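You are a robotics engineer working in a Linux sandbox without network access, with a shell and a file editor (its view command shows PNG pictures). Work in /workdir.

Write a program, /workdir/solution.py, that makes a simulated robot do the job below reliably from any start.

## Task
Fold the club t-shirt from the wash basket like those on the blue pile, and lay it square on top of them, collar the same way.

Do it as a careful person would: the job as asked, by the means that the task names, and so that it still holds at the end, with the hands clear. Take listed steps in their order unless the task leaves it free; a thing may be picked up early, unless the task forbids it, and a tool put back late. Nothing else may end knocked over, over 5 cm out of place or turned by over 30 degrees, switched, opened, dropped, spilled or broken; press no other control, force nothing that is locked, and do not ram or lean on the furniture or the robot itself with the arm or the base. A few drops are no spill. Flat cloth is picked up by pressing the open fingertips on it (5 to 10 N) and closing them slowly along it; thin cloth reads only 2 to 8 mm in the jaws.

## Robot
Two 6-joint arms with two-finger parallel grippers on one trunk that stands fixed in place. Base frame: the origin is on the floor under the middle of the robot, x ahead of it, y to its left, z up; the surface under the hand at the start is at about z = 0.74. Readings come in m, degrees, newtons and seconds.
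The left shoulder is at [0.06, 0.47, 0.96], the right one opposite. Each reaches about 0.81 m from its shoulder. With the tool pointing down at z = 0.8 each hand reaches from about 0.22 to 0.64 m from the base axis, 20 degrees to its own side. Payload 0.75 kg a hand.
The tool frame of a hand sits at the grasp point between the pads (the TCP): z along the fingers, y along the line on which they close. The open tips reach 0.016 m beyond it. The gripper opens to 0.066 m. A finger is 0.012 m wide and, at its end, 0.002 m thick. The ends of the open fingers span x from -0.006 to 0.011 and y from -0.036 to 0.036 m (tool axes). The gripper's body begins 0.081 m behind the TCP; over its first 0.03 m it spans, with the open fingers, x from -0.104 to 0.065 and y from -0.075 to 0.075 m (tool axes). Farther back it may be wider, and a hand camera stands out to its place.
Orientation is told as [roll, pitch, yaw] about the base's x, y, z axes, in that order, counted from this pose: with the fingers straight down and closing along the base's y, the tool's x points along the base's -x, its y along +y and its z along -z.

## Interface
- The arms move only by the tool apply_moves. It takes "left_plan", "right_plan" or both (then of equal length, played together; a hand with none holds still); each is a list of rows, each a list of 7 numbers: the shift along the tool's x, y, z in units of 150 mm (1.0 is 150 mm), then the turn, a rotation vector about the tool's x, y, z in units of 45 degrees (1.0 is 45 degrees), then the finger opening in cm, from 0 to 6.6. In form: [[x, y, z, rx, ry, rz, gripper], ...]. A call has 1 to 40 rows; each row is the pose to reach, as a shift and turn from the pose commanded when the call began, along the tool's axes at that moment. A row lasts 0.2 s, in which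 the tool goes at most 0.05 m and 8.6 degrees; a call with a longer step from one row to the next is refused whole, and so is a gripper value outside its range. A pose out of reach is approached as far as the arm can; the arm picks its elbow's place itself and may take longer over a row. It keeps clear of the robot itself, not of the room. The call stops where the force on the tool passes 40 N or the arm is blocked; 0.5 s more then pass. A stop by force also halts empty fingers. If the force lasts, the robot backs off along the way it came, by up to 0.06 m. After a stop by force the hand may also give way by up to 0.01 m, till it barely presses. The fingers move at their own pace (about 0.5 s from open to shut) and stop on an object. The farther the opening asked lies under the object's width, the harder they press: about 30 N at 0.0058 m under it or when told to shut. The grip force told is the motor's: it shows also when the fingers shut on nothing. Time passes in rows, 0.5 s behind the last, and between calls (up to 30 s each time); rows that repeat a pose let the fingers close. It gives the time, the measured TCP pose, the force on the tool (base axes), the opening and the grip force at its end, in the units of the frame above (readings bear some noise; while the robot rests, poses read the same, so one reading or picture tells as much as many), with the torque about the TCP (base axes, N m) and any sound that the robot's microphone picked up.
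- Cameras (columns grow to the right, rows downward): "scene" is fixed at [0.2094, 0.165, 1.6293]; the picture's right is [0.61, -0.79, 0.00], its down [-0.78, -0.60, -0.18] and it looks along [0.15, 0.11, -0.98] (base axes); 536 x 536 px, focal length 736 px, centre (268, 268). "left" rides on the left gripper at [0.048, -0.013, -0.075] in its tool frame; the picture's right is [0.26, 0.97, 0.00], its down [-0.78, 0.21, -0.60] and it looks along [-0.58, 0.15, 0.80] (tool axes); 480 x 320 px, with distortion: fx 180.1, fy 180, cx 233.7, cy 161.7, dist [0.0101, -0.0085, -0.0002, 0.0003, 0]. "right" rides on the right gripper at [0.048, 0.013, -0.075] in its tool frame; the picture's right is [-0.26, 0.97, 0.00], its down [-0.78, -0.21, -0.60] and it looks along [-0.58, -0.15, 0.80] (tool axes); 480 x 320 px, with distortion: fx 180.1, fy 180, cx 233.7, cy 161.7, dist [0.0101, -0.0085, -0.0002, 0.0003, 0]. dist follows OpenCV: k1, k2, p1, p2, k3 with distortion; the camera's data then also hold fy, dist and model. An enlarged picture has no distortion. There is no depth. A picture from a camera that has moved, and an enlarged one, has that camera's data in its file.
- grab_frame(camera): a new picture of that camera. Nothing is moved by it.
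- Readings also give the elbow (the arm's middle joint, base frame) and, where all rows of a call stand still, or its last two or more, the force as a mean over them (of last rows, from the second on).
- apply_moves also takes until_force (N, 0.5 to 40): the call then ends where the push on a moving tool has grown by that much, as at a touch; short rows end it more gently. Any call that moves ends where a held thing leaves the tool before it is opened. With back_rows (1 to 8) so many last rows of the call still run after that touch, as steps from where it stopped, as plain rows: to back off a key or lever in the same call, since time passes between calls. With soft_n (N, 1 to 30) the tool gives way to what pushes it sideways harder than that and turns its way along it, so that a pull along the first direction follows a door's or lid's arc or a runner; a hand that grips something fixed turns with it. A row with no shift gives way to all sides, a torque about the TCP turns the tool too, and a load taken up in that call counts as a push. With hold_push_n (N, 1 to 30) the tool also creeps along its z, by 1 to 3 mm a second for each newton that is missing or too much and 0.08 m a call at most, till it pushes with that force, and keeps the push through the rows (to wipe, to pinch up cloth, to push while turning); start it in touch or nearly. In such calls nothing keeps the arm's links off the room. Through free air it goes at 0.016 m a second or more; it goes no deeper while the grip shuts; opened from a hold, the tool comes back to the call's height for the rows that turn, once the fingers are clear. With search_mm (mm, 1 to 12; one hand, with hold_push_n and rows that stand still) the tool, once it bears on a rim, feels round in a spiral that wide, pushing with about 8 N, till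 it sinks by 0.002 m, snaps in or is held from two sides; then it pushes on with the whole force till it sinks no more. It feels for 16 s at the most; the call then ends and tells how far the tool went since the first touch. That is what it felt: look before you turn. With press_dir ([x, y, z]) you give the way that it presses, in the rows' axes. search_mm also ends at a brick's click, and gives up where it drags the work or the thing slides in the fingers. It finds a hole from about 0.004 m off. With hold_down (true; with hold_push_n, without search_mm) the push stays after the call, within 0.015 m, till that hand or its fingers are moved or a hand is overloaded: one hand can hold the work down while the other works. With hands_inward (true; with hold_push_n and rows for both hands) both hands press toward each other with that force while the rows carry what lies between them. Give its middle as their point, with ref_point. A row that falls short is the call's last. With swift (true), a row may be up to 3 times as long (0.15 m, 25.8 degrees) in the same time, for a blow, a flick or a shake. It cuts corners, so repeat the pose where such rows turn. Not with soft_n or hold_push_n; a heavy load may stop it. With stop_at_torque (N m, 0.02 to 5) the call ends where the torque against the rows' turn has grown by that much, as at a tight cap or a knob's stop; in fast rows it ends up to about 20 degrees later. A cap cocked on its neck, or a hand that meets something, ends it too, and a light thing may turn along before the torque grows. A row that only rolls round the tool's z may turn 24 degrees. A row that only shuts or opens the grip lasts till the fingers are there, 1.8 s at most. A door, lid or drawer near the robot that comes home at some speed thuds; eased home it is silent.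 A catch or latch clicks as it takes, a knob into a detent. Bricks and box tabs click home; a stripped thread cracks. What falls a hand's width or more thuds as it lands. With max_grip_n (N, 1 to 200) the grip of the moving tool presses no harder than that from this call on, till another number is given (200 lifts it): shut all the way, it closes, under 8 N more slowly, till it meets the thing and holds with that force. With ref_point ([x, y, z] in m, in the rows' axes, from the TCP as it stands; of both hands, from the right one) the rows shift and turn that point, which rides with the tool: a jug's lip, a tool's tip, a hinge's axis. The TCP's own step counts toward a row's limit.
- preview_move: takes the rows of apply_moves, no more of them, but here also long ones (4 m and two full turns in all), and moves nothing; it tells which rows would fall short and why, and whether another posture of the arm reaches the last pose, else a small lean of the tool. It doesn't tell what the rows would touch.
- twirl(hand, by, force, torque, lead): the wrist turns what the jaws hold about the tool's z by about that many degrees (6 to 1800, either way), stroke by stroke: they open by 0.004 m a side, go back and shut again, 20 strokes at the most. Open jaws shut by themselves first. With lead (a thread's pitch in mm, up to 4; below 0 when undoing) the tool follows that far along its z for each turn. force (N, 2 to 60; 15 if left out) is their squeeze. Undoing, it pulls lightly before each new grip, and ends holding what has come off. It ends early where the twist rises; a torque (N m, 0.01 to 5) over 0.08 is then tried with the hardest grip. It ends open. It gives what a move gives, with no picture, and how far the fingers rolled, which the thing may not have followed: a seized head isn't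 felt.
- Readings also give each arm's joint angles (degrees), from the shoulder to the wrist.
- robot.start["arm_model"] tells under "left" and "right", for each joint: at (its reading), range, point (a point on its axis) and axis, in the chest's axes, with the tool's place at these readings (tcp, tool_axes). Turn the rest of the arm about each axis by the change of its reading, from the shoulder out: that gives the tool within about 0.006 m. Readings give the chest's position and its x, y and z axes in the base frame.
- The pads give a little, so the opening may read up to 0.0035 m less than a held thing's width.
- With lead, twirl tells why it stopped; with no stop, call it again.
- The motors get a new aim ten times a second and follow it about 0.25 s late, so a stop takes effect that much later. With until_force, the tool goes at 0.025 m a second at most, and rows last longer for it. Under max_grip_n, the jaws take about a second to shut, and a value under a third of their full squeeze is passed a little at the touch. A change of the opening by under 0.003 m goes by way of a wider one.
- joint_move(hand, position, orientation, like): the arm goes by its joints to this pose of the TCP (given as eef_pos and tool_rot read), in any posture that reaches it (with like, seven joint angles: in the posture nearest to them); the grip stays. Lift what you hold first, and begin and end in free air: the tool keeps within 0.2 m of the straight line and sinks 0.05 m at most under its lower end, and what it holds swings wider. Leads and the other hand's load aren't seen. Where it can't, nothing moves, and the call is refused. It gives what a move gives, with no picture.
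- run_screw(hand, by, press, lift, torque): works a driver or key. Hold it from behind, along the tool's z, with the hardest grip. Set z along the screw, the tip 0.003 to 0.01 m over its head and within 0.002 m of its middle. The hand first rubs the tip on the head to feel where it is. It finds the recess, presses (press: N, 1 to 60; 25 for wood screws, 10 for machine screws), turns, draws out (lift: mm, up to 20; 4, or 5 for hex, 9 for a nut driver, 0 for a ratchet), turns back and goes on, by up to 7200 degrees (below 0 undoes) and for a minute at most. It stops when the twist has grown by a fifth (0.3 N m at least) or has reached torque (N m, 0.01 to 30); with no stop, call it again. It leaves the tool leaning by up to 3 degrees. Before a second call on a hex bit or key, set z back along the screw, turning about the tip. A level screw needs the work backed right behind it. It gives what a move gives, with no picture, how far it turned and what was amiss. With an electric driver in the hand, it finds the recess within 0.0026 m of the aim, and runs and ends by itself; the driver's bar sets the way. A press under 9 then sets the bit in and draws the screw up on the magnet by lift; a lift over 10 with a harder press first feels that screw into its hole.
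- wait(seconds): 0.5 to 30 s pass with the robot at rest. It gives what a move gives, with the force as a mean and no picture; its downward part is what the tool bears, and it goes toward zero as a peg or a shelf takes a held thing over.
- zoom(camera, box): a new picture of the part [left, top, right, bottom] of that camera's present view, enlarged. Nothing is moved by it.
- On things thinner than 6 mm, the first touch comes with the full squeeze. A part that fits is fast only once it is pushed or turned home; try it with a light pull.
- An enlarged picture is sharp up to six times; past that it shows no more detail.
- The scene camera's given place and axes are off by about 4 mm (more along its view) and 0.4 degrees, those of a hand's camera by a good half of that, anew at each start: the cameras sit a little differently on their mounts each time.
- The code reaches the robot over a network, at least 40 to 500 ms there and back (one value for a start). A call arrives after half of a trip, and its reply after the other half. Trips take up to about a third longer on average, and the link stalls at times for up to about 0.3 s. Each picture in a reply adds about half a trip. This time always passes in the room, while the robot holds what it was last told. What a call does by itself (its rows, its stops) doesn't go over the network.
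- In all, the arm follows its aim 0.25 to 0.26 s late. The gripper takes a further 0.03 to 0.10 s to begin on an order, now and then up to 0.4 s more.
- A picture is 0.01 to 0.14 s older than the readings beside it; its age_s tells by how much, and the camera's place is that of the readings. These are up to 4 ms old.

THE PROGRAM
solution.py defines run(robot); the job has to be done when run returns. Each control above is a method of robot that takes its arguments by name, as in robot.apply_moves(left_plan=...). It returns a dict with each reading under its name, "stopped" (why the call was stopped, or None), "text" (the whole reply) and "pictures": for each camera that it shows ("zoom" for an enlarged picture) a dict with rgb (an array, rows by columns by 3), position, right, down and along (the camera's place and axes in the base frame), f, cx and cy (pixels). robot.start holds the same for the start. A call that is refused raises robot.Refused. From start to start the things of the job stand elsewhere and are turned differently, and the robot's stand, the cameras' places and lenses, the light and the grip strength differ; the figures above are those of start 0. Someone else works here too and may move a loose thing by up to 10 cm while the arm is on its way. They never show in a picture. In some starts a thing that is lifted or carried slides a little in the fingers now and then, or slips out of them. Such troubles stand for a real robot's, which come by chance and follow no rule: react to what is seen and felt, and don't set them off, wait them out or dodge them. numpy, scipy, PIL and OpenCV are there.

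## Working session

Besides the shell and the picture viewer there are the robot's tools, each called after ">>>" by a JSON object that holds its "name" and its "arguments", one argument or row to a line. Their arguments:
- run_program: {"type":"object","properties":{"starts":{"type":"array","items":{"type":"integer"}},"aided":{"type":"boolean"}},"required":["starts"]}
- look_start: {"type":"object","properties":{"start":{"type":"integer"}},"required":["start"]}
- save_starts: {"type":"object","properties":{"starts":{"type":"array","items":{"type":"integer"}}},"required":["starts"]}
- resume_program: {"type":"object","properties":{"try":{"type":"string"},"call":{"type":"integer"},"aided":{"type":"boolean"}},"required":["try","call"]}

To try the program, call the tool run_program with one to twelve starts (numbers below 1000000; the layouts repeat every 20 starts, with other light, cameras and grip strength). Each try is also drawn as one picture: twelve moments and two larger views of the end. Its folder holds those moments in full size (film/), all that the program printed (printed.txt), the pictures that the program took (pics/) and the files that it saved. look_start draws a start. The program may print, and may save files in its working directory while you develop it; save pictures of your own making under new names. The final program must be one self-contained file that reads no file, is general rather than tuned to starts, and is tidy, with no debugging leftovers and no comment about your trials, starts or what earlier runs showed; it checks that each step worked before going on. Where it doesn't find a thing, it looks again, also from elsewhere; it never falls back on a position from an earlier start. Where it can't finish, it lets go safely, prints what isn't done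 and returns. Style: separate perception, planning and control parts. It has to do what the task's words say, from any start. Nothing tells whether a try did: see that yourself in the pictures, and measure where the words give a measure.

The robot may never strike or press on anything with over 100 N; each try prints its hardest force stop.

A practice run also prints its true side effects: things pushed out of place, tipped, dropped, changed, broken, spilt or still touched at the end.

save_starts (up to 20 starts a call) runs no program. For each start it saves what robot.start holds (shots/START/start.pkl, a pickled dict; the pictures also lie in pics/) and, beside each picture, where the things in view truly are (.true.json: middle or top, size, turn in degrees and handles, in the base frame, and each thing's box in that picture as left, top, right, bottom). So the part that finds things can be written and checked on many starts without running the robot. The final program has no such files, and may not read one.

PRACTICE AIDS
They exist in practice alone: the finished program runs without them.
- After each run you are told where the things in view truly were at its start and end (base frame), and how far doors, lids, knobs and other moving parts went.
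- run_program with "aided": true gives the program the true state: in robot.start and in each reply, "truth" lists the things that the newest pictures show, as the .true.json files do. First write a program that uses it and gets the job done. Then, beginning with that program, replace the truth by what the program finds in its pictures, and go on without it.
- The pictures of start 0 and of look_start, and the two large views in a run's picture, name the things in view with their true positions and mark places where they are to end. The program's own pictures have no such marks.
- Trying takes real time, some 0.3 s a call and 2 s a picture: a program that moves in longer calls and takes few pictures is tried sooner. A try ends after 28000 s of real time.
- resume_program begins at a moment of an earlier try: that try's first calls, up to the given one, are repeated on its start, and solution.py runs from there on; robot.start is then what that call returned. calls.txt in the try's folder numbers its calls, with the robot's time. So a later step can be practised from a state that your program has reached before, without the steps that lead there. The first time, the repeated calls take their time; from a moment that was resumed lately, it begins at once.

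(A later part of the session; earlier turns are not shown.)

```bash
cd /workdir && diff <(cat data/src_052/c_planning.py) <(cat data/src_054/c_planning.py) | head -10; grep -n "def " data/src_052/c_planning.py | tail -25; sed -n '/def thirds_path/,$p' data/src_052/c_planning.py; sed -n '/def bear_on/,$p' data/src_052/d_control.py;  sed -n '/def shove/,$p' data/src_052/d_control.py
```

```text
173c173
<     PILE_HANDOVER_Y = -0.25
---
>     THICK_END = 0.055
180d179
<         self.meeting = Place(np.array([max(table.near + 0.135, 0.35), -0.03]), 0.0)
183,185c182,184
<     def can_pinch(self, kinematics, grip):
<         if grip.xy[0] < self.table.near + 0.015 or grip.xy[1] > self.table.left - 0.012:
<             return False
114:    def grip_axes(self, grip):
117:    def line(self, start, goal, count):
128:    def sweep(self, start, goal, step, degrees):
139:def coarseness(poses, step, degrees):
144:def tip_drop(axes, opening):
155:def lookout_joints(kinematics, xy):
160:def both(left_xy, toward, span, left_height, right_height=None, roll=0.0):
176:    def __init__(self, left, right, table):
183:    def can_pinch(self, kinematics, grip):
192:    def basket_route(self, basket, goal):
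203:    def grip_pair(self, left_xy, right_xy, opening=3.6, slack=40):
212:    def spreading_moves(self, lie, drawn_out):
235:    def drag_path(self, hanging, pile):
246:    def lay_path(self, span, hanging, way):
263:    def fold_grips(self, lie):
272:    def thirds_path(self, span):
281:    def fold_line(strip, pile):
284:    def half_grips(self, strip, pile):
289:    def half_path(self, strip, pile):
295:        def pose(kinematics, y, tilt, x, height, rising):
301:    def staging_place(self, pile, packet):
305:    def push_path(self, pile, goal):
322:    def shove_path(self, places):
338:    def stack_grips(self, packet):
345:    def stack_path(self, packet, pile, held):
    def thirds_path(self, span):
        """Lay the far third down going out, then the middle over it and the near third coming back."""
        end = Place(np.array([0.385, min(self.work_y, 0.06)]), self.STRIP_BEARING)
        stops = [(-0.025, 0.37, 0.39, 0), (-0.015, 0.287, 0.337, 0), (0.26, 0.176, 0.201, 0),
                 (0.18, 0.14, 0.162, 5), (0.10, 0.087, 0.103, 10), (0.0, 0.032, 0.035, 10)]
        return [both(np.array([0.38, 0.02]), self.LAY_BEARING, span, 0.2)] + \
            [both(end.to_table([0, out]), end.yaw, span, *rest) for out, *rest in stops]

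    @staticmethod
    def fold_line(strip, pile):
        return strip.neck.shifted(0.007 - pile.long), strip.wide / 2 - 0.019

    def half_grips(self, strip, pile):
        line, half = self.fold_line(strip, pile)
        return (Grip(line.to_table([0, -half]), line.yaw + 90, 5.0, 60, 25),
                Grip(line.to_table([0, half]), line.yaw + 90, 5.0, 60, -20))

    def half_path(self, strip, pile):
        """Raise the middle of the strip a little, and draw it over the hem half, which doubles under it."""
        line, half = self.fold_line(strip, pile)
        stops = [(0.0, 0.07, 1), (-0.015, 0.12, 1), (-0.065, 0.113, 0.8),
                 (-0.115, 0.085, 0.5), (-0.15, 0.055, 0.3), (-0.165, 0.04, 0.3)]

        def pose(kinematics, y, tilt, x, height, rising):
            xy = line.to_table([x, y])
            return Pose(at(xy, height + rising * kinematics.sag(xy)), pointing(line.yaw + 90, tilt))

        return [(pose(self.left, -half, 35, *stop), pose(self.right, half, -20, *stop)) for stop in stops]

    def staging_place(self, pile, packet):
        """Where the folded shirt waits for the pile: in line with it, beyond its collar."""
        return self.meeting.shifted((pile.long + packet.long) / 2 + 0.045)

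    def push_path(self, pile, goal):
        """The hand that pushes the pile next, its poses at the pile's side, and where the pile gets to."""
        start = pile.place
        way = 1 if goal.xy[1] > start.xy[1] else -1
        hand = 'left' if way < 0 and start.xy[1] > self.PILE_HANDOVER_Y + 0.04 else 'right'
        if (self.PILE_HANDOVER_Y - start.xy[1]) * way > 0.04:
            goal = Place(np.array([goal.xy[0] if way > 0 else start.xy[0], self.PILE_HANDOVER_Y]), goal.yaw)
        travel = goal.xy - start.xy
        places = [Place(start.xy + share * travel, start.yaw + share * (goal.yaw - start.yaw))
                  for share in np.linspace(0, 1, 2 + int(length(travel) / 0.12))]
        poses = []
        for place in [start.shifted(0, -0.022 * way)] + places + [goal.shifted(0, -0.025 * way)]:
            xy = place.to_table([0.004, -way * (pile.wide / 2 + 0.014)])
            axes = getattr(self, hand).level(at(xy, 0.02), place.yaw + 90 * way, 15, 0 if way > 0 else 26)
            poses.append(Pose(at(xy, tip_drop(axes, OPEN) + 0.009), axes, OPEN))
        return hand, poses, goal

    def shove_path(self, places):
        """Poses of the open right hand that take a thing under its fingertips through the places."""
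        options = []
        for first in range(-180, 180, 10):
            try:
                axes = [self.right.level(at(p.xy, 0.02), first + p.yaw - places[0].yaw) for p in places]
            except OutOfReach:
                continue
            rolls = [self.right.joints(at(p.xy, 0.02), a)[5] for p, a in zip(places, axes)]
            if np.abs(np.diff(rolls)).max() < 150:
                options.append((sum(1 + a[2, 2] for a in axes) + 1e-4 * np.abs(rolls).max(), axes))
        if not options:
            raise OutOfReach('the folded shirt is out of reach')
        axes = min(options, key=lambda option: option[0])[1]
        return [Pose(at(p.xy, tip_drop(a, OPEN)), a, OPEN) for p, a in zip(places, axes)]

    def stack_grips(self, packet):
        """The two corners of the folded edge."""
        corners = [packet.cloth.tip(unit([-1, side]) @ packet.place.axes) for side in (1, -1)]
        sides = [packet.place.to_own(corner)[1] for corner in corners]
        points = packet.place.to_table([[0.024 - packet.long / 2, y - 0.022 * np.sign(y)] for y in sides])
        return tuple(Grip(xy, packet.place.yaw - 65 * side, 3.8, 30, 30) for xy, side in zip(points, (1, -1)))

    def stack_path(self, packet, pile, held):
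        """Draw the folded shirt by those corners over the pile's collar and down on its other end."""
        paths = []
        for kinematics, grip, pose in zip((self.left, self.right), self.stack_grips(packet), held):
            x, y = packet.place.to_own(grip.xy)
            x, y = x - 0.004, y + 0.003 * np.sign(y)
            start = pile.place.to_own(grip.xy)[0]
            stops = [(start - 0.012, 0.088, 1), (pile.long / 2 - 0.03, 0.092, 1),
                     (x + 0.03, 0.088, 1), (x, 0.08, 0.5), (x, 0.07, 0.25)]
            axes = turn(UP, pile.place.yaw - packet.place.yaw) @ pose.axes
            paths.append([])
            for along, height, rising in stops:
                xy = pile.place.to_table([along, y]) + pose.p[:2] - grip.xy
                paths[-1].append(Pose(at(xy, height + rising * kinematics.sag(xy)), axes))
        return list(zip(*paths))
    def shove(self, path):
        """Press the open right hand on a thing at the head of the path and slide it along."""
        arm = self.right
        self.hover({arm: path[0]}, 0.05)
        self.press({arm: path[0].p + 0.006 * UP})
        offset = arm.told.p - path[0].p
        self.move({arm: [pose._replace(p=pose.p + offset) for pose in path[1:]]}, 0.03)
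        self.move({arm: [arm.raised(0.11)]})
```

```bash
cd /workdir && sed -n '/def halve/,$p' data/src_052/e_job.py; ls runs | tail -60; cat dev/build.py dev/sub.py dev/at.py dev/sum.py
```

```text
    def halve(self):
        hands = self.hands
        strip = Folded(self.see_shirt(STRIP), Planner.STRIP_BEARING)
        show_folded('strip', strip.cloth.view, strip)  #DBG
        if strip.emblem is None or strip.long < 0.39 or abs(strip.wide - self.pile.wide) > 0.04:
            return self.spread
        shifts = hands.pinch(dict(zip(hands.arms, self.plan.half_grips(strip, self.pile))), strip.cloth)
        path = [[pose._replace(p=pose.p + shift) for pose, shift in zip(pair, shifts)]
                for pair in self.plan.half_path(strip, self.pile)]
        hands.lay(path, 0.03, 4.0, 0.01, -0.035 * strip.place.axes[0])
        self.packet_yaw = strip.place.yaw
        return self.stage_packet

    def see_packet(self):
        packet = Folded(self.see_shirt(PACKET), self.packet_yaw)
        show_folded('packet', packet.cloth.view, packet)  #DBG
        self.packet_yaw = packet.place.yaw
        return packet

    def shove(self, places, behind=0.0):
        self.hands.shove(self.plan.shove_path([place.shifted(-behind) for place in places]))
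        self.shirt_xy, self.packet_yaw = places[-1]

    def stage_packet(self):
        packet = self.see_packet()
        if packet.emblem is None:
            return self.spread
        goal = self.plan.staging_place(self.pile, packet)
        turning = np.array([0.47, -0.08])
        self.shove([packet.place, Place(turning, (packet.place.yaw + goal.yaw) / 2),
                    Place(turning + [0.04, 0], goal.yaw), goal], 0.03)
        return self.fetch_pile

    def push_pile(self, goal):
        hand, path, place = self.plan.push_path(self.pile, goal)
        self.hands.push(getattr(self.hands, hand), path)
        self.pile.place = place

    def fetch_pile(self):
        self.pile = self.see_pile()
        if abs(self.pile.place.xy[1] - self.plan.meeting.xy[1]) < 0.03:
            return self.stack
        self.push_pile(self.plan.meeting)
        return self.fetch_pile

    def stack(self):
        hands = self.hands
        packet = self.see_packet()
        hands.pinch(dict(zip(hands.arms, self.plan.stack_grips(packet))), packet.cloth)
        path = self.plan.stack_path(packet, self.pile, [Pose(arm.p, arm.told.axes) for arm in hands.arms])
        hands.lay(path, 0.03, 3.5, 0.01, -0.03 * self.pile.place.axes[0])
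        return self.return_pile

    def return_pile(self):
        self.pile.place = self.see_pile(STACK).place
        if abs(self.pile.place.xy[1] - self.pile_home.xy[1]) < 0.025:
            return self.return_basket
        self.push_pile(self.pile_home)
        return self.return_pile

    def return_basket(self):
        self.see_basket()
        if length(self.basket.xy - self.basket_home.xy) < 0.025 and abs(self.basket.yaw - self.basket_home.yaw) < 12:
            self.basket_away = False
            return None
        self.slide_basket(self.basket_home)
        return self.return_basket


def run(robot):
    Job(robot).run()
045_start105
045_start106
045_start107
045_start108
045_start109
045_start110
045_start111
046_start112
046_start113
046_start114
046_start115
046_start116
046_start117
046_start118
046_start119
047_start120
047_start121
047_start123
047_start125
047_start132
047_start139
048_start140
048_start142
048_start143
048_start144
048_start148
048_start150
049_start162
049_start163
049_start164
049_start166
049_start168
049_start170
050_start164
051_start164
052_start164
053_start164
054_start180
054_start181
054_start182
054_start183
054_start185
054_start186
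055_start181
056_start202
056_start203
056_start204
056_start207
056_start208
056_start210
057_start220
057_start222
057_start223
057_start227
057_start229
057_start238
058_start222
059_start222
060_start223
061_start223
"""build.py final | build.py [stop=a,b] [clock=N] [resume=runs/xxx]"""
import sys,glob,os
opt=dict(a.split('=') for a in sys.argv[1:] if '=' in a); final='final' in sys.argv
parts=[open(f).read().rstrip('\n') for f in sorted(glob.glob('/workdir/src/[a-y]_*.py'))]
s='\n\n\n'.join(parts)+'\n'
if final: s=''.join(l for l in s.splitlines(True) if not l.rstrip().endswith('#DBG'))
else:
    s+='\n\n'+open('/workdir/src/z_debug.py').read().replace('@STOP@',repr(opt.get('stop','').split(','))).replace('@X@',open('/workdir/dev/X.txt').read()).replace('@CLOCK@',opt.get('clock','600')).replace('@LOOSE@',opt.get('loose','0')).replace('@RESUME@',repr(opt.get('resume') and os.path.abspath(opt['resume'])))
open(opt.get('out','/workdir/solution.py'),'w').write(s); compile(s,'solution.py','exec'); print(len(s.splitlines()),'lines')
import glob
def sub(old,new,n=1):
    hits=[(f,open(f).read()) for f in glob.glob('/workdir/src/*.py')]; hits=[(f,s) for f,s in hits if old in s]
    assert sum(s.count(old) for f,s in hits)==n,(old[:70],[(f,s.count(old)) for f,s in hits])
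    for f,s in hits: open(f,'w').write(s.replace(old,new))
def between(a,b,new):
    hits=[(f,open(f).read()) for f in glob.glob('/workdir/src/*.py')]; hits=[(f,s) for f,s in hits if a in s]
    assert len(hits)==1 and hits[0][1].count(a)==1,(a,len(hits))
    f,s=hits[0]; i=s.index(a); j=s.index(b,i+1) if b else len(s); open(f,'w').write(s[:i]+new+s[j:])
import sys,pickle,glob
d=glob.glob(f'/workdir/runs/{sys.argv[1]}*')[0]
calls=[(int(l.split()[0]),float(l.split()[1])) for l in open(d+'/calls.txt') if l.split()[0].isdigit()]
print(d,[(n,c,min(calls,key=lambda k:abs(k[1]-c))[0]) for c,n,*_ in pickle.load(open(d+'/states.pkl','rb'))])
import sys,re,glob
for d in sorted(glob.glob(f'/workdir/runs/{sys.argv[1]}_*')):
    out=[]; gaps={}
    def flush():
        if gaps and out: out[-1]+='('+' '.join(f'{h}{g}' for h,g in gaps.items())+')'
        gaps.clear()
    for l in open(d+'/log.txt'):
        w=l.split()
        if l.startswith('LIE'): flush(); out.append(f"{w[1]} {w[3].split('=')[0]} A{re.search(r' A 0([.0-9]+)',l)[1]}")
        elif l.startswith('STEP'):
            flush()
            if w[1] not in ('spread','survey','park_basket','return_basket'): out.append(f'{w[1]}@{float(w[3]):.0f}')
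            step=w[1]
        elif l.startswith('SETBACK'): flush(); out.append('!!'+l[8:60].strip())
        elif l.startswith('END'): flush(); out.append(l.strip())
        elif l.startswith('NOTE'): flush(); out.append(l[5:].strip())
        elif l.startswith('FOLDED') and 'pile' not in l: flush(); out.append(re.sub(r'\s+',' ',l.split('TRUE')[0].split('|',2)[2].replace('|',' ').replace('0.','.')).strip())
        m=re.match(r'\s+[\d.]+ ([lr]) .* gap ([\d.]+)',l)
        if m and float(m[2])<15 and out and 'basket' not in step: gaps.setdefault(m[1],m[2])
    flush(); print('==',d.split('start')[1],' | '.join(out))
```

```bash
cd /workdir && sed -n '/def push/,/def shove/p' data/src_052/d_control.py; sed -n '/def thirds_path/,/def waiting_place/p' data/src_054/c_planning.py; grep -n "STRIP_BEARING =" data/src_05*/c_planning.py; cat dev/mock2.py; cat dev/tr.py; cat dev/tf.sh
```

```text
    def push(self, arm, path):
        """Set the open hand down at the head of the path and run it along just over the table."""
        def aim(pose, above=0.0):
            return pose._replace(p=pose.p + above * UP - np.clip(arm.lag[2], -0.03, 0.004) * UP)

        self.hover({arm: path[0]}, 0.07)
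        free = arm.force[2]
        self.move({arm: [aim(path[0], 0.024)]}, 0.02)
        if arm.force[2] - free > 7:
            raise Setback('the fingers came down on something')
        for pose in path:
            self.move({arm: [aim(pose)]}, 0.025)
        self.move({arm: [arm.raised(0.13)]})

    def shove(self, path):
    def thirds_path(self, span):
        """Lay the far third down going out, then the middle over it and the near third coming back."""
        end = Place(np.array([0.385, min(self.work_y, 0.06)]), self.STRIP_BEARING)
        stops = [(-0.025, 0.38, 0.395, 0), (-0.015, 0.297, 0.342, 0), (0.27, 0.193, 0.211, 0),
                 (0.19, 0.154, 0.171, 5), (0.10, 0.091, 0.105, 10), (0.0, 0.032, 0.035, 10)]
        return [both(np.array([0.38, 0.02]), self.LAY_BEARING, span, 0.2)] + \
            [both(end.to_table([0, out]), end.yaw, span, *rest) for out, *rest in stops]

    @staticmethod
    def fold_line(strip, pile):
        return strip.neck.shifted(0.007 - pile.long), strip.wide / 2 - 0.019

    def half_grips(self, strip, pile):
        line, half = self.fold_line(strip, pile)
        return (Grip(line.to_table([0, -half]), line.yaw + 90, 5.0, 60, 25),
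                Grip(line.to_table([0, half]), line.yaw + 90, 5.0, 60, -20))

    def half_path(self, strip, pile):
        """Raise the middle of the strip a little, and draw it over the hem half, which doubles under it."""
        line, half = self.fold_line(strip, pile)
        stops = [(0.0, 0.07, 1), (-0.015, 0.12, 1), (-0.065, 0.113, 0.8),
                 (-0.115, 0.085, 0.5), (-0.15, 0.055, 0.3), (-0.165, 0.04, 0.3)]

        def pose(kinematics, y, tilt, x, height, rising):
            xy = line.to_table([x, y])
            return Pose(at(xy, height + rising * kinematics.sag(xy)), pointing(line.yaw + 90, tilt))

        return [(pose(self.left, -half, 35, *stop), pose(self.right, half, -20, *stop)) for stop in stops]

    def waiting_place(self, pile):
data/src_052/c_planning.py:172:    DRAG_BEARING, LAY_BEARING, STRIP_BEARING = 100, -77, -107
data/src_054/c_planning.py:172:    DRAG_BEARING, LAY_BEARING, STRIP_BEARING = 100, -77, -107
data/src_056/c_planning.py:194:    DRAG_BEARING, LAY_BEARING, STRIP_BEARING = 100, -77, -100
data/src_057/c_planning.py:195:    DRAG_BEARING, LAY_BEARING, STRIP_BEARING = 100, -77, -100
data/src_059/c_planning.py:195:    DRAG_BEARING, LAY_BEARING, STRIP_BEARING = 100, -77, -100
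"""Offline dry run of solution.py with a scripted cloth and a flat renderer: mock2.py layout..."""
import sys, os, pickle, json, runpy, glob, traceback
sys.path.insert(0, '/workdir/dev')
from kin import *
S = runpy.run_path('/workdir/solution.py'); Place = S['Place']; A = np.array
TABS={0:(.23,.39),1:(.18,.34),2:(.23,.09),3:(.18,.14),4:(.18,.19),5:(.18,.24),6:(.23,.14),7:(.23,.09),8:(.18,.34),9:(.18,.24),10:(.23,.29),11:(.18,.14),12:(.23,.09),13:(.23,.14),14:(.18,.19),15:(.23,.09),16:(.18,.34),17:(.18,.34),18:(.23,.09),19:(.23,.29)}
class Mock:
    class Refused(Exception): pass
    def __init__(s, n):
        s.start = pickle.load(open(f'/workdir/shots/{n}/start.pkl', 'rb')); s.near, s.end = TABS[n]
        b = [t for t in json.load(open(f'/workdir/shots/{n}/pics/000_scene.true.json'))['things'] if 'wash' in t['name']][0]
        s.basket = Place(A(b['centre'][:2]), b['yaw'] + 90); s.home = s.basket
        s.c = {h: [A(s.start[h + '_eef_pos']) + [0, 0, .006], TOOL_DOWN.copy(), 6.6] for h in ('left', 'right')}; s.t = 0; s.k = 0; s.onb = {}
        dy = min(s.end - .03, .12) - .06; sh = S['SHIRT_CORNERS']; fo = S['folded_outline']
        s.pile = Place(A([s.near + .203 + .1, s.end - .98]), 1); s.bad = int(os.environ.get('BAD', 0))
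        s.states = [None, (A([(0.4,-.05),(.28,-.1),(.33,-.25),(.39,-.33),(.55,-.27)]), Place(A([0,dy]),0), 0), (A([(.35,.02),(.33,-.2),(.4,-.46),(.52,-.43),(.46,-.2)]), Place(A([0,dy]),0), 0),
            (A([p for p in sh if p[0] > -.2 or p[1] > 0]), Place(A([.583, -.307+dy]), -21), 1), (sh, Place(A([.56, -.396+dy]), -69), 1),
            (fo(.435, .18).points, Place(A([.348, -.41]), -100), 1), (fo(.35, .18).points, Place(A([.37, -.3]), -99), 1), (fo(.235, .185).points, Place(A([.424, -.13]), -95), 1), (fo(.232, .185).points, s.pile.shifted(0, .04 * s.bad), 1)]
    def reply(s):
        r = dict(s.start); r['clock'] = s.t; r['text'] = ''
        for h, (p, R, g) in s.c.items():
            r[h + '_eef_pos'] = p; r[h + '_tool_rot'] = to_rpy(R); r[h + '_finger_gap'] = max(g / 100, 0.007); r[h + '_ft_force'] = [0, 0, max(0, 2200 * (.759 + .012 * (s.k == 7) + .054 * (s.k == 8) - p[2]))]
        return r
    def apply_moves(s, left_plan=None, right_plan=None, swift=False, **kw):
        adv = False
        for h, pl in (('left', left_plan), ('right', right_plan)):
            if pl is None: continue
            assert len(pl) <= 40
            p0, R0, g = s.c[h]; a = A([[0] * 7] + pl); k = 3 if swift else 1
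            assert np.linalg.norm(np.diff(a[:, :3], axis=0), axis=1).max() * .15 <= .05 * k, 'step'
            rs = Rot.from_rotvec(a[:, 3:6] * 45, degrees=True)
            assert np.degrees((rs[:-1].inv() * rs[1:]).magnitude()).max() <= 8.6 * k, 'turn'
            for i in range(1, len(a)):
                p, R, g = s.c[h]; q, Q, o = p0 + R0 @ a[i, :3] * .15, R0 @ rs[i].as_matrix(), a[i, 6]; assert 0 <= o <= 6.6
                assert margin(ik(h, q, Q)) > 0, ('reach', h, q)
                d = np.degrees(np.arctan2(Q[1, 1], Q[0, 1]) - np.arctan2(R[1, 1], R[0, 1]))
                carry = lambda P: Place(Place(q[:2], d).to_table(P.xy - p[:2]), S['wrap'](P.yaw + d))
                if g > 0 and o == 0: s.onb[h] = p[2] > .77 and np.linalg.norm(s.basket.to_table([-.115, 0]) - q[:2]) < .03
                if g == 0 and s.onb.get(h): s.basket = carry(s.basket)
                if g == 0 and o > 0 and not s.onb.get(h): adv = True
                if g == o == 6.6 and p[2] < .78:
                    own = s.states[7][1].to_own(p[:2])
                    if s.k == 7 and -.23 < own[0] < 0 and abs(own[1]) < .09: s.states[7] = (s.states[7][0], carry(s.states[7][1]), 1)
                s.c[h] = [q, Q, o]
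            n = len(pl)
        s.k += adv
        if s.k == 9: s.k = 1; s.states[1] = (.1 * A([S['heading'](a) for a in range(0, 360, 60)]), Place(A([.36, max(s.end - .73, -.5)]), 0), 0); s.states[7] = (s.states[7][0], Place(A([.424, -.13]), -95), 1); s.states[8] = (s.states[8][0], s.pile, 1)
        s.t += .2 * n + .7
        return s.reply()
    def render(s, c, W, H):
        u, v = np.meshgrid(np.arange(W) + .5, np.arange(H) + .5)
        d = (u - c['cx'])[..., None] / c['f'] * c['right'] + (v - c['cy'])[..., None] / c['f'] * c['down'] + c['along']
        im = np.zeros((H, W, 3), np.uint8); im[:] = 50
        def paint(poly, h, col, w=0):
            xy = c['position'][:2] + d[..., :2] * ((.74 + h - c['position'][2]) / np.minimum(d[..., 2:], -1e-3))
            m = np.zeros((2200, 1200), np.uint8); P = np.int32((A(poly) + [0, 1.4]) * 1000)
            cv2.polylines(m, [P], True, 255, w) if w else cv2.fillPoly(m, [P], 255)
            im[cv2.remap(m, np.float32(((xy + [0, 1.4]) * 1000).clip(-9e3, 9e3)), None, 0) > 0] = col
        paint([(s.near, s.end), (s.near + .6, s.end), (s.near + .6, s.end - 1.2), (s.near, s.end - 1.2)], 0, (205, 195, 165))
        paint(s.basket.to_table(S['basket_rim']()), .06, (160, 150, 130)); paint(s.basket.to_table(S['basket_rim']()), .06, (235, 225, 200), 9)
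        circ = A([S['heading'](a) for a in range(0, 360, 20)])
        def shirt(poly, P, logo, h):
            paint(P.to_table(poly), 0.003, (60, 90, 125)); paint(P.to_table(poly), h, (60, 90, 125))
            if logo: paint(P.to_table(S['EMBLEM'] + .036 * circ), h, (220, 210, 180)); paint(P.to_table(S['EMBLEM'] + [.014, .05] * circ), h, (200, 50, 45))
        shirt(S['folded_outline'](.229, .189).points, s.pile, 1, .04)
        shirt(*(s.states[s.k] or (.08 * circ, s.basket, 0)), (.06, .02, .02, .005, .005, .012, .012, .02, .06)[s.k])
        return dict(c, rgb=cv2.GaussianBlur(im, (0, 0), .8))
    def cam(s, camera):
        if camera == 'scene': return {k: v for k, v in s.start['pictures']['scene'].items()}, 536, 536
        p, R, g = s.c[camera]; y = 1 if camera == 'right' else -1
        return dict(position=p + R @ [.048, .013 * y, -.075], right=R @ [-.256 * y, .967, 0], down=R @ [-.776, -.206 * y, -.596], along=R @ [-.576, -.153 * y, .803], f=180, cx=233.7, cy=161.7), 480, 320
    def grab_frame(s, camera): return dict(s.reply(), pictures={camera: s.render(*s.cam(camera))})
    def zoom(s, camera, box):
        c, W, H = s.cam(camera); assert 0 <= box[0] < box[2] <= W and 0 <= box[1] < box[3] <= H; k = W / (box[2] - box[0])
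        return dict(s.reply(), pictures={'zoom': s.render(dict(c, f=c['f'] * k, cx=(c['cx'] - box[0]) * k, cy=(c['cy'] - box[1]) * k), W, H)})
    def wait(s, **k): return s.reply()
for n in sys.argv[1:]:
    d = f'/tmp/mock{n}'; os.makedirs(d, exist_ok=True); os.chdir(d); [os.remove(f) for f in glob.glob('*')]
    m = Mock(int(n))
    try: runpy.run_path('/workdir/solution.py')['run'](m); print(n, 'state', m.k, 'time', round(m.t), 'basket', (m.basket.xy - m.home.xy).round(3))
    except Exception: print(n, traceback.format_exc()[-900:])
"""tr.py runglob : true size of the shirt at each folded stage"""
import sys,glob,re,numpy as np
for d in sorted(sum((glob.glob(f'/workdir/runs/{a}*') for a in sys.argv[1:]),[])):
    print(d[-12:]); prev=''
    for l in open(d+'/log.txt'):
        if 'TRUE' in l and not l.startswith('LIE'):
            m=re.search(r'TRUE (.*) neck (.*) top (.*) box (.*)',l); oc,neck,top,box=[np.array(eval(x)) for x in m.groups()]
            if not len(box): print('   no box',top); continue
            c=box.mean(0); e=np.roll(box,-1,0)-box; mids=box+e/2; k=np.linalg.norm(mids-neck[:2],axis=1).argmin()
            u=mids[k]-mids[(k+2)%4]; L=np.linalg.norm(u); u/=L; v=np.array([-u[1],u[0]]); R=np.array([u,v])
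            f=lambda p:' '.join(f'({a:.0f},{b:.0f})' for a,b in np.atleast_2d((p[...,:2]-c)@R.T*1000))
            print('  ',(l.split()[1] if l.startswith('FOLDED') else 'pair').ljust(8),c.round(3),f'yaw {np.degrees(np.arctan2(u[1],u[0])):.0f} sides',np.roll(np.linalg.norm(e,axis=1)*1000,-k).round().astype(int),'top',top,'neck',f(neck),'H',f(oc[:2]),'S',f(oc[2:]))
d=$(ls -d runs/$1_*| head -1)
awk '/STEP stack/{buf=""} {buf=buf"\n"$0} /FOLDED \|top/{print buf; exit}' $d/log.txt | grep -v -e register -e follow -e TRUE -e ' l .0' -e 1.466 | cut -c1-100; grep -h 'FOLDED' $d/log.txt | cut -c1-100; python3 dev/tr.py $1
z=$(for j in $d/pics/*_zoom.json; do python3 -c "import json,sys; d=json.load(open('$j')); print('$j'[:-5]+'.png' if d['position'][1]>-0.1 else '')"; done)
FLIP=1 python3 dev/mont.py /tmp/m.png 5 340 $(ls $d/d*_pair.png | tail -1) $(ls $d/d*_close.png | tail -1) $z $d/d*_top.png
```

```bash
cd /workdir && grep -h "FOLDED |strip" runs/054_*/log.txt runs/056_*/log.txt runs/057_*/log.txt | cut -c1-260; echo; sed -n '/STEP fetch_pile/,$p' runs/052_start164/log.txt | cut -c1-200 | head -70
```

```text
FOLDED |strip [ 0.409 -0.156] -104.5|L 0.435 W 0.181 b 0.005 d 0.010|em [-0.003  0.002] TRUE [[0.478, 0.057, 0.742], [0.442, 0.059, 0.742], [0.42, -0.29, 0.749], [0.324, -0.242, 0.741]] neck [0.355, -0.346, 0.742] top 0.763
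FOLDED |strip [ 0.412 -0.17 ] -104.9|L 0.436 W 0.201 b 0.011 d 0.008|em [-0.007 -0.015] TRUE [[0.546, 0.038, 0.742], [0.407, 0.06, 0.747], [0.421, -0.3, 0.746], [0.372, -0.224, 0.741]] neck [0.351, -0.349, 0.742] top 0.765
FOLDED |strip [ 0.42  -0.159] -106.4|L 0.435 W 0.195 b 0.012 d 0.007|em [-0.001  0.007] TRUE [[0.513, 0.046, 0.742], [0.424, 0.056, 0.742], [0.394, -0.286, 0.752], [0.34, -0.248, 0.742]] neck [0.359, -0.352, 0.742] top 0.765
FOLDED |strip [ 0.401 -0.148] -105.7|L 0.439 W 0.181 b 0.007 d 0.011|em [-0.006  0.004] TRUE [[0.477, 0.05, 0.742], [0.424, 0.052, 0.745], [0.409, -0.296, 0.75], [0.318, -0.233, 0.741]] neck [0.356, -0.354, 0.742] top 0.762
FOLDED |strip [ 0.373 -0.224] -98.9|L 0.435 W 0.174 b 0.003 d 0.003|em [0 7] 4 wr 0.0 TRUE [[0.422, -0.007, 0.742], [0.376, 0.0, 0.742], [0.399, -0.348, 0.753], [0.283, -0.33, 0.741]] neck [0.335, -0.421, 0.742] top 0.764 box [[0.423, -0.43], [0.49, -0.016], [
FOLDED |strip [ 0.385 -0.148] -98.2|L 0.350 W 0.174 b 0.005 d 0.007|em [-4  7] 4 wr 0.0 TRUE [[0.416, -0.068, 0.743], [0.355, -0.045, 0.744], [0.422, -0.227, 0.753], [0.305, -0.214, 0.741]] neck [0.361, -0.302, 0.742] top 0.772 box [[0.449, -0.307], [0.486, 0.
FOLDED |strip [ 0.369 -0.207] -103.0|L 0.449 W 0.185 b 0.007 d 0.021|em [-12   5] 17 wr 1.2 TRUE [[0.495, 0.011, 0.742], [0.376, 0.003, 0.742], [0.399, -0.34, 0.746], [0.305, -0.271, 0.741]] neck [0.347, -0.401, 0.742] top 0.771 box [[0.398, -0.419], [0.528, 0
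FOLDED |strip [ 0.361 -0.218] -100.4|L 0.435 W 0.180 b 0.006 d 0.019|em [-7 -1] 2 wr 0.0 TRUE [[0.404, -0.024, 0.745], [0.403, -0.023, 0.748], [0.406, -0.346, 0.748], [0.307, -0.301, 0.741]] neck [0.331, -0.415, 0.742] top 0.771 box [[0.418, -0.417], [0.476, -
FOLDED |strip [ 0.384 -0.139] -100.0|L 0.362 W 0.183 b 0.006 d 0.018|em [-11   2] 5 wr 0.0 TRUE [[0.452, 0.013, 0.744], [0.423, 0.015, 0.744], [0.436, -0.23, 0.747], [0.335, -0.187, 0.741]] neck [0.361, -0.302, 0.742] top 0.783 box [[0.447, -0.301], [0.501, 0.
FOLDED |strip [ 0.387 -0.203] -99.7|L 0.432 W 0.164 b 0.006 d 0.008|em [2 8] 7 wr 1.8 TRUE [[0.414, -0.034, 0.742], [0.39, 0.005, 0.742], [0.402, -0.351, 0.749], [0.282, -0.308, 0.741]] neck [0.353, -0.403, 0.742] top 0.768 box [[0.421, -0.418], [0.489, -0.006
FOLDED |strip [ 0.404 -0.12 ] -99.4|L 0.362 W 0.166 b 0.008 d 0.013|em [-3 10] 7 wr 1.6 TRUE [[0.416, -0.026, 0.759], [0.373, -0.008, 0.745], [0.43, -0.231, 0.749], [0.308, -0.195, 0.742]] neck [0.384, -0.285, 0.742] top 0.78 box [[0.453, -0.296], [0.501, 0.01
FOLDED |strip [ 0.37  -0.216] -100.4|L 0.436 W 0.171 b 0.009 d 0.009|em [-5 10] 7 wr 0.2 TRUE [[0.414, -0.016, 0.745], [0.345, 0.001, 0.742], [0.396, -0.347, 0.747], [0.284, -0.308, 0.741]] neck [0.341, -0.412, 0.742] top 0.767 box [[0.42, -0.416], [0.492, -0.
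FOLDED |strip [ 0.385 -0.13 ] -102.0|L 0.357 W 0.172 b 0.013 d 0.013|em [-8 13] 7 wr 0.0 TRUE [[0.418, -0.028, 0.742], [0.349, -0.012, 0.744], [0.417, -0.224, 0.747], [0.305, -0.183, 0.741]] neck [0.361, -0.288, 0.742] top 0.783 box [[0.441, -0.294], [0.505, 0
FOLDED |strip [ 0.373 -0.209] -98.4|L 0.433 W 0.176 b 0.007 d 0.007|em [ 0 -4] 2 wr 0.0 TRUE [[0.424, 0.001, 0.742], [0.391, -0.003, 0.742], [0.41, -0.355, 0.751], [0.309, -0.319, 0.742]] neck [0.348, -0.418, 0.742] top 0.763 box [[0.432, -0.419], [0.485, -0.0
FOLDED |strip [ 0.385 -0.134] -101.1|L 0.366 W 0.180 b 0.007 d 0.014|em [-5 -4] 2 wr 0.0 TRUE [[0.463, -0.027, 0.754], [0.38, -0.023, 0.746], [0.424, -0.243, 0.75], [0.323, -0.203, 0.742]] neck [0.359, -0.304, 0.742] top 0.786 box [[0.443, -0.308], [0.499, 0.0
FOLDED |strip [ 0.359 -0.218] -98.4|L 0.437 W 0.166 b 0.003 d 0.007|em [-2 -2] 0 wr 0.0 TRUE [[0.411, -0.005, 0.742], [0.38, -0.002, 0.744], [0.41, -0.354, 0.748], [0.283, -0.323, 0.741]] neck [0.332, -0.422, 0.742] top 0.765 box [[0.406, -0.429], [0.477, -0.0
FOLDED |strip [ 0.38  -0.139] -97.8|L 0.355 W 0.169 b 0.005 d 0.005|em [-5 -2] 1 wr 0.0 TRUE [[0.456, -0.046, 0.742], [0.353, -0.037, 0.742], [0.438, -0.229, 0.748], [0.309, -0.204, 0.741]] neck [0.363, -0.3, 0.742] top 0.783 box [[0.437, -0.304], [0.484, 0.02
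FOLDED |strip [ 0.367 -0.213] -100.1|L 0.439 W 0.174 b 0.004 d 0.010|em [ 1 -4] 1 wr 0.0 TRUE [[0.418, -0.008, 0.742], [0.39, 0.0, 0.742], [0.408, -0.347, 0.751], [0.294, -0.307, 0.741]] neck [0.332, -0.412, 0.742] top 0.761 box [[0.414, -0.42], [0.475, -0.005
FOLDED |strip [ 0.389 -0.127] -101.3|L 0.374 W 0.176 b 0.002 d 0.019|em [-1 -3] 3 wr 0.0 TRUE [[0.444, -0.031, 0.741], [0.374, -0.019, 0.743], [0.433, -0.228, 0.75], [0.319, -0.188, 0.741]] neck [0.357, -0.293, 0.742] top 0.787 box [[0.434, -0.306], [0.49, 0.0
FOLDED |strip [ 0.374 -0.211] -96.7|L 0.432 W 0.172 b 0.007 d 0.012|em [-1  8] 2 wr 0.0 TRUE [[0.412, 0.004, 0.742], [0.384, -0.007, 0.741], [0.39, -0.357, 0.755], [0.301, -0.323, 0.741]] neck [0.357, -0.415, 0.742] top 0.763 box [[0.434, -0.42], [0.477, 0.001
FOLDED |strip [ 0.385 -0.143] -96.6|L 0.348 W 0.176 b 0.006 d 0.008|em [-4  7] 2 wr 0.0 TRUE [[0.406, -0.063, 0.744], [0.344, -0.051, 0.745], [0.408, -0.244, 0.754], [0.316, -0.212, 0.741]] neck [0.374, -0.303, 0.742] top 0.776 box [[0.451, -0.308], [0.479, 0.
FOLDED |strip [ 0.366 -0.222] -98.7|L 0.433 W 0.178 b 0.003 d 0.012|em [ 2 -4] 1 wr 0.0 TRUE [[0.416, -0.015, 0.742], [0.382, -0.007, 0.743], [0.401, -0.353, 0.747], [0.298, -0.33, 0.741]] neck [0.336, -0.422, 0.742] top 0.762 box [[0.419, -0.431], [0.48, -0.0
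FOLDED |strip [ 0.38  -0.145] -97.0|L 0.347 W 0.179 b 0.008 d 0.012|em [ 0 -3] 2 wr 0.0 TRUE [[0.449, -0.056, 0.742], [0.33, -0.066, 0.742], [0.424, -0.23, 0.746], [0.32, -0.212, 0.741]] neck [0.362, -0.302, 0.742] top 0.78 box [[0.445, -0.308], [0.487, 0.019]

STEP fetch_pile at 175.9
  179.1 r [ 0.301 -0.564  1.466] e[ 8  0 -2] F[1 0 2] tilt 65 gap 66.0 q[-21 -13  31   0  97 163] t3
register [ 3.8 -2.4  1.5] {'near': (167, 0.187, 0.001), 'far': (38, 0.791, 0.001)}
FOLDED |pile [ 0.385 -0.777] 1.1|L 0.223 W 0.179 b 0.005 d 0.011|em [0.    0.001] 
  183.9 r [ 0.391 -0.902  0.905] e[ 6  3 -2] F[1 0 1] tilt 0 gap 66.0 q[ -52   44   53    0   84 -142] t3
  184.9 r [ 0.391 -0.902  0.835] e[ 5  3 -4] F[1 0 0] tilt 0 gap 66.0 q[ -52   47   60    0   73 -143] t1
  186.1 r [ 0.391 -0.902  0.793] e[ 4  3 -3] F[0 1 1] tilt 0 gap 66.0 q[ -52   51   62    0   68 -143] t1
  187.0 r [ 0.391 -0.902  0.768] e[ 4  4 -4] F[0 0 0] tilt 0 gap 66.0 q[ -52   53   63    0   65 -143] t1
  187.8 r [ 0.391 -0.88   0.769] e[-2 -4 -9] F[ 3 -7  2] tilt 0 gap 65.8 q[ -52   50   69    0   62 -142] t1
  189.4 r [ 0.383 -0.775  0.774] e[  0   3 -12] F[ 2 -3 -1] tilt 0 gap 66.0 q[ -43   37   96    0   49 -135] t2
  191.1 r [ 0.376 -0.669  0.777] e[ 0  2 -9] F[ 1 -2 -1] tilt 0 gap 66.0 q[ -32   27  114    0   40 -123] t2
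  192.7 r [ 0.369 -0.564  0.774] e[ 0  0 -7] F[ 2  0 -1] tilt 0 gap 66.0 q[ -17   21  126    0   34 -108] t2
  194.3 r [ 0.361 -0.459  0.772] e[ 0 -1 -5] F[ 3 -1 -1] tilt 0 gap 66.0 q[  2  19 130   0  32 -88] t2
  195.9 r [ 0.354 -0.353  0.77 ] e[-3 -3 -2] F[-1 -2  2] tilt 0 gap 66.0 q[ 21  20 128   0  33 -69] t2
  197.0 r [ 0.354 -0.378  0.767] e[ 1  1 -2] F[ 0  0 -1] tilt 0 gap 66.0 q[ 18  20 129   0  32 -73] t1
  198.4 r [ 0.354 -0.378  0.897] e[ -4   1 -11] F[ 1  0 -1] tilt 0 gap 66.0 q[ 18   1 124   0  57 -73] t2
STEP fetch_pile at 198.4
  201.5 r [ 0.109 -0.275  1.459] e[ 4  4 -4] F[ 0  0 -2] tilt 61 gap 66.0 q[ 70 -18  32   5 106 140] t2
register [1.  3.4 1. ] {'near': (189, 0.187, 0.001), 'left': (113, 0.185, 0.001)}
FOLDED |pile [ 0.385 -0.267] -4.8|L 0.219 W 0.179 b 0.007 d 0.011|em [0.004 0.005] 
  205.0 r [ 0.378 -0.392  0.905] e[2 3 1] F[-1  0  0] tilt 0 gap 66.0 q[ 14   2 118   0  60 -71] t2
  206.1 r [ 0.378 -0.392  0.835] e[1 2 2] F[0 0 1] tilt 0 gap 66.0 q[ 14  11 123   0  46 -71] t1
  207.3 r [ 0.378 -0.392  0.787] e[2 2 1] F[0 0 1] tilt 0 gap 66.0 q[ 14  18 125   0  37 -71] t1
  208.1 r [ 0.378 -0.392  0.764] e[2 2 2] F[0 0 0] tilt 0 gap 66.0 q[ 14  22 125   0  33 -71] t1
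  209.0 r [ 0.38  -0.37   0.763] e[-4 -2 -2] F[-2 -1  1] tilt 0 gap 66.0 q[ 17  23 124   0  34 -68] t1
  210.6 r [ 0.367 -0.252  0.767] e[-1 -6 -2] F[-3 -2  3] tilt 0 gap 66.0 q[ 35  27 114   0  40 -52] t4
  212.2 r [ 0.354 -0.133  0.767] e[ 1 -8 -3] F[-2 -2  3] tilt 0 gap 66.0 q[ 48  36  96   0  48 -41] t12
  213.3 r [ 0.354 -0.158  0.768] e[ -3  -2 -11] F[ 1  2 -1] tilt 0 gap 66.0 q[ 47  35 100   0  47 -43] t4
  214.7 r [ 0.354 -0.158  0.898] e[ -5  -3 -16] F[-1 -1 -1] tilt 0 gap 66.0 q[ 47  21  96   0  65 -43] t1
STEP fetch_pile at 214.7
  217.6 r [ 0.109 -0.275  1.459] e[ 2  1 -3] F[ 0  0 -3] tilt 61 gap 66.0 q[ 71 -19  32   5 107 140] t2
register [1.  3.4 1. ] {'near': (189, 0.187, 0.0), 'left': (113, 0.185, 0.001)}
  219.2 r [ 0.209 -0.258  1.466] e[ 1  2 -4] F[ 0 -1 -3] tilt 65 gap 66.0 q[ 54 -13  32   2  98 162] t1
register [2.1 2.5 1.1] {'near': (157, 0.187, 0.002), 'left': (133, 0.184, 0.001)}
  220.9 r [ 0.309 -0.4    1.466] e[ 4  0 -3] F[ 0  0 -2] tilt 65 gap 66.0 q[ 15 -14  32   1  97 163] t1
register [4.1 0.  1.3] {'near': (130, 0.187, 0.001), 'far': (86, 0.787, 0.001)}
  222.3 r [ 0.304 -0.556  1.466] e[ 5  2 -2] F[ 0  0 -2] tilt 65 gap 66.0 q[-18 -12  30   0  99 163] t1
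register [ 3.8 -2.3  1.5] {'near': (168, 0.187, 0.001), 'far': (32, 0.791, 0.001)}
  224.5 r [ 0.216 -0.263  1.466] e[ 5  2 -2] F[ 0  0 -3] tilt 65 gap 66.0 q[ 51 -12  30   2  98 162] t1
register [2.1 2.3 1.2] {'near': (146, 0.187, 0.001), 'left': (129, 0.184, 0.001)}
SETBACK the pile is not in sight
STEP fetch_pile at 224.5
  226.1 r [ 0.109 -0.275  1.459] e[ 3  3 -2] F[-1  1 -2] tilt 61 gap 66.0 q[ 69 -18  31   7 107 141] t1
register [1.  3.4 0.9] {'near': (189, 0.187, 0.001), 'left': (111, 0.184, 0.002)}
  227.7 r [ 0.209 -0.258  1.466] e[ 2  2 -4] F[ 1 -1 -3] tilt 65 gap 66.0 q[ 54 -13  31   1  98 162] t1
register [2.1 2.5 1.1] {'near': (156, 0.187, 0.002), 'left': (135, 0.184, 0.001)}
  229.3 r [ 0.309 -0.4    1.466] e[ 3  2 -2] F[-2  0 -4] tilt 65 gap 66.0 q[ 16 -13  31   0  98 163] t1
register [4.1 0.1 1.2] {'near': (133, 0.187, 0.002), 'far': (89, 0.787, 0.001)}
  230.7 r [ 0.304 -0.556  1.466] e[ 3  1 -3] F[1 0 0] tilt 65 gap 66.0 q[-19 -14  32   0  97 163] t1
register [ 5.5 -2.4  1.3] {'near': (168, 0.187, 0.001), 'far': (31, 0.785, 0.001)}
  232.8 r [ 0.216 -0.263  1.466] e[ 1  2 -3] F[-1  1 -1] tilt 65 gap 66.0 q[ 52 -14  33   1  97 162] t1
register [2.2 2.4 1.1] {'near': (150, 0.187, 0.002), 'left': (134, 0.184, 0.001)}
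SETBACK the pile is not in sight
STEP fetch_pile at 232.8
  234.5 r [ 0.109 -0.275  1.459] e[ 2  0 -1] F[ 1 -1 -4] tilt 61 gap 66.0 q[ 71 -18  31   5 107 141] t1
register [1.  3.4 0.9] {'near': (189, 0.187, 0.0), 'left': (111, 0.184, 0.001)}
  236.1 r [ 0.209 -0.258  1.466] e[ 1  1 -4] F[ 0 -1 -3] tilt 65 gap 66.0 q[ 54 -13  31   1  98 162] t1
register [2.1 2.4 1.1] {'near': (154, 0.187, 0.002), 'left': (135, 0.184, 0.002)}
  237.6 r [ 0.309 -0.4    1.466] e[ 3  4 -3] F[ 0 -1 -1] tilt 65 gap 66.0 q[ 16 -13  32   0  98 163] t1
register [4.1 0.2 1.2] {'near': (131, 0.187, 0.002), 'far': (90, 0.788, 0.001)}
  239.3 r [ 0.304 -0.556  1.466] e[ 6  0 -4] F[-1  1  0] tilt 65 gap 66.0 q[-19 -13  32   0  97 163] t1
register [ 3.3 -2.3  1.6] {'near': (167, 0.187, 0.001), 'far': (30, 0.794, 0.001)}
  241.2 r [ 0.216 -0.263  1.466] e[ 5  1 -2] F[-1 -1 -4] tilt 65 gap 66.0 q[ 51 -13  31   2  98 162] t1
register [2.1 2.3 1.2] {'near': (147, 0.187, 0.002), 'left': (131, 0.184, 0.001)}
SETBACK the pile is not in sight
STEP fetch_pile at 241.2
  242.8 r [ 0.109 -0.275  1.459] e[ 5  4 -1] F[-1  0 -1] tilt 61 gap 66.0 q[ 70 -18  30   6 107 141] t1
register [1.  3.4 0.9] {'near': (188, 0.187, 0.0), 'left': (112, 0.184, 0.001)}
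  244.4 r [ 0.209 -0.258  1.466] e[ 0  1 -1] F[0 0 0] tilt 65 gap 66.0 q[ 54 -14  32   1  97 162] t1
register [2.  2.5 1.2] {'near': (155, 0.187, 0.002), 'left': (135, 0.184, 0.001)}
```

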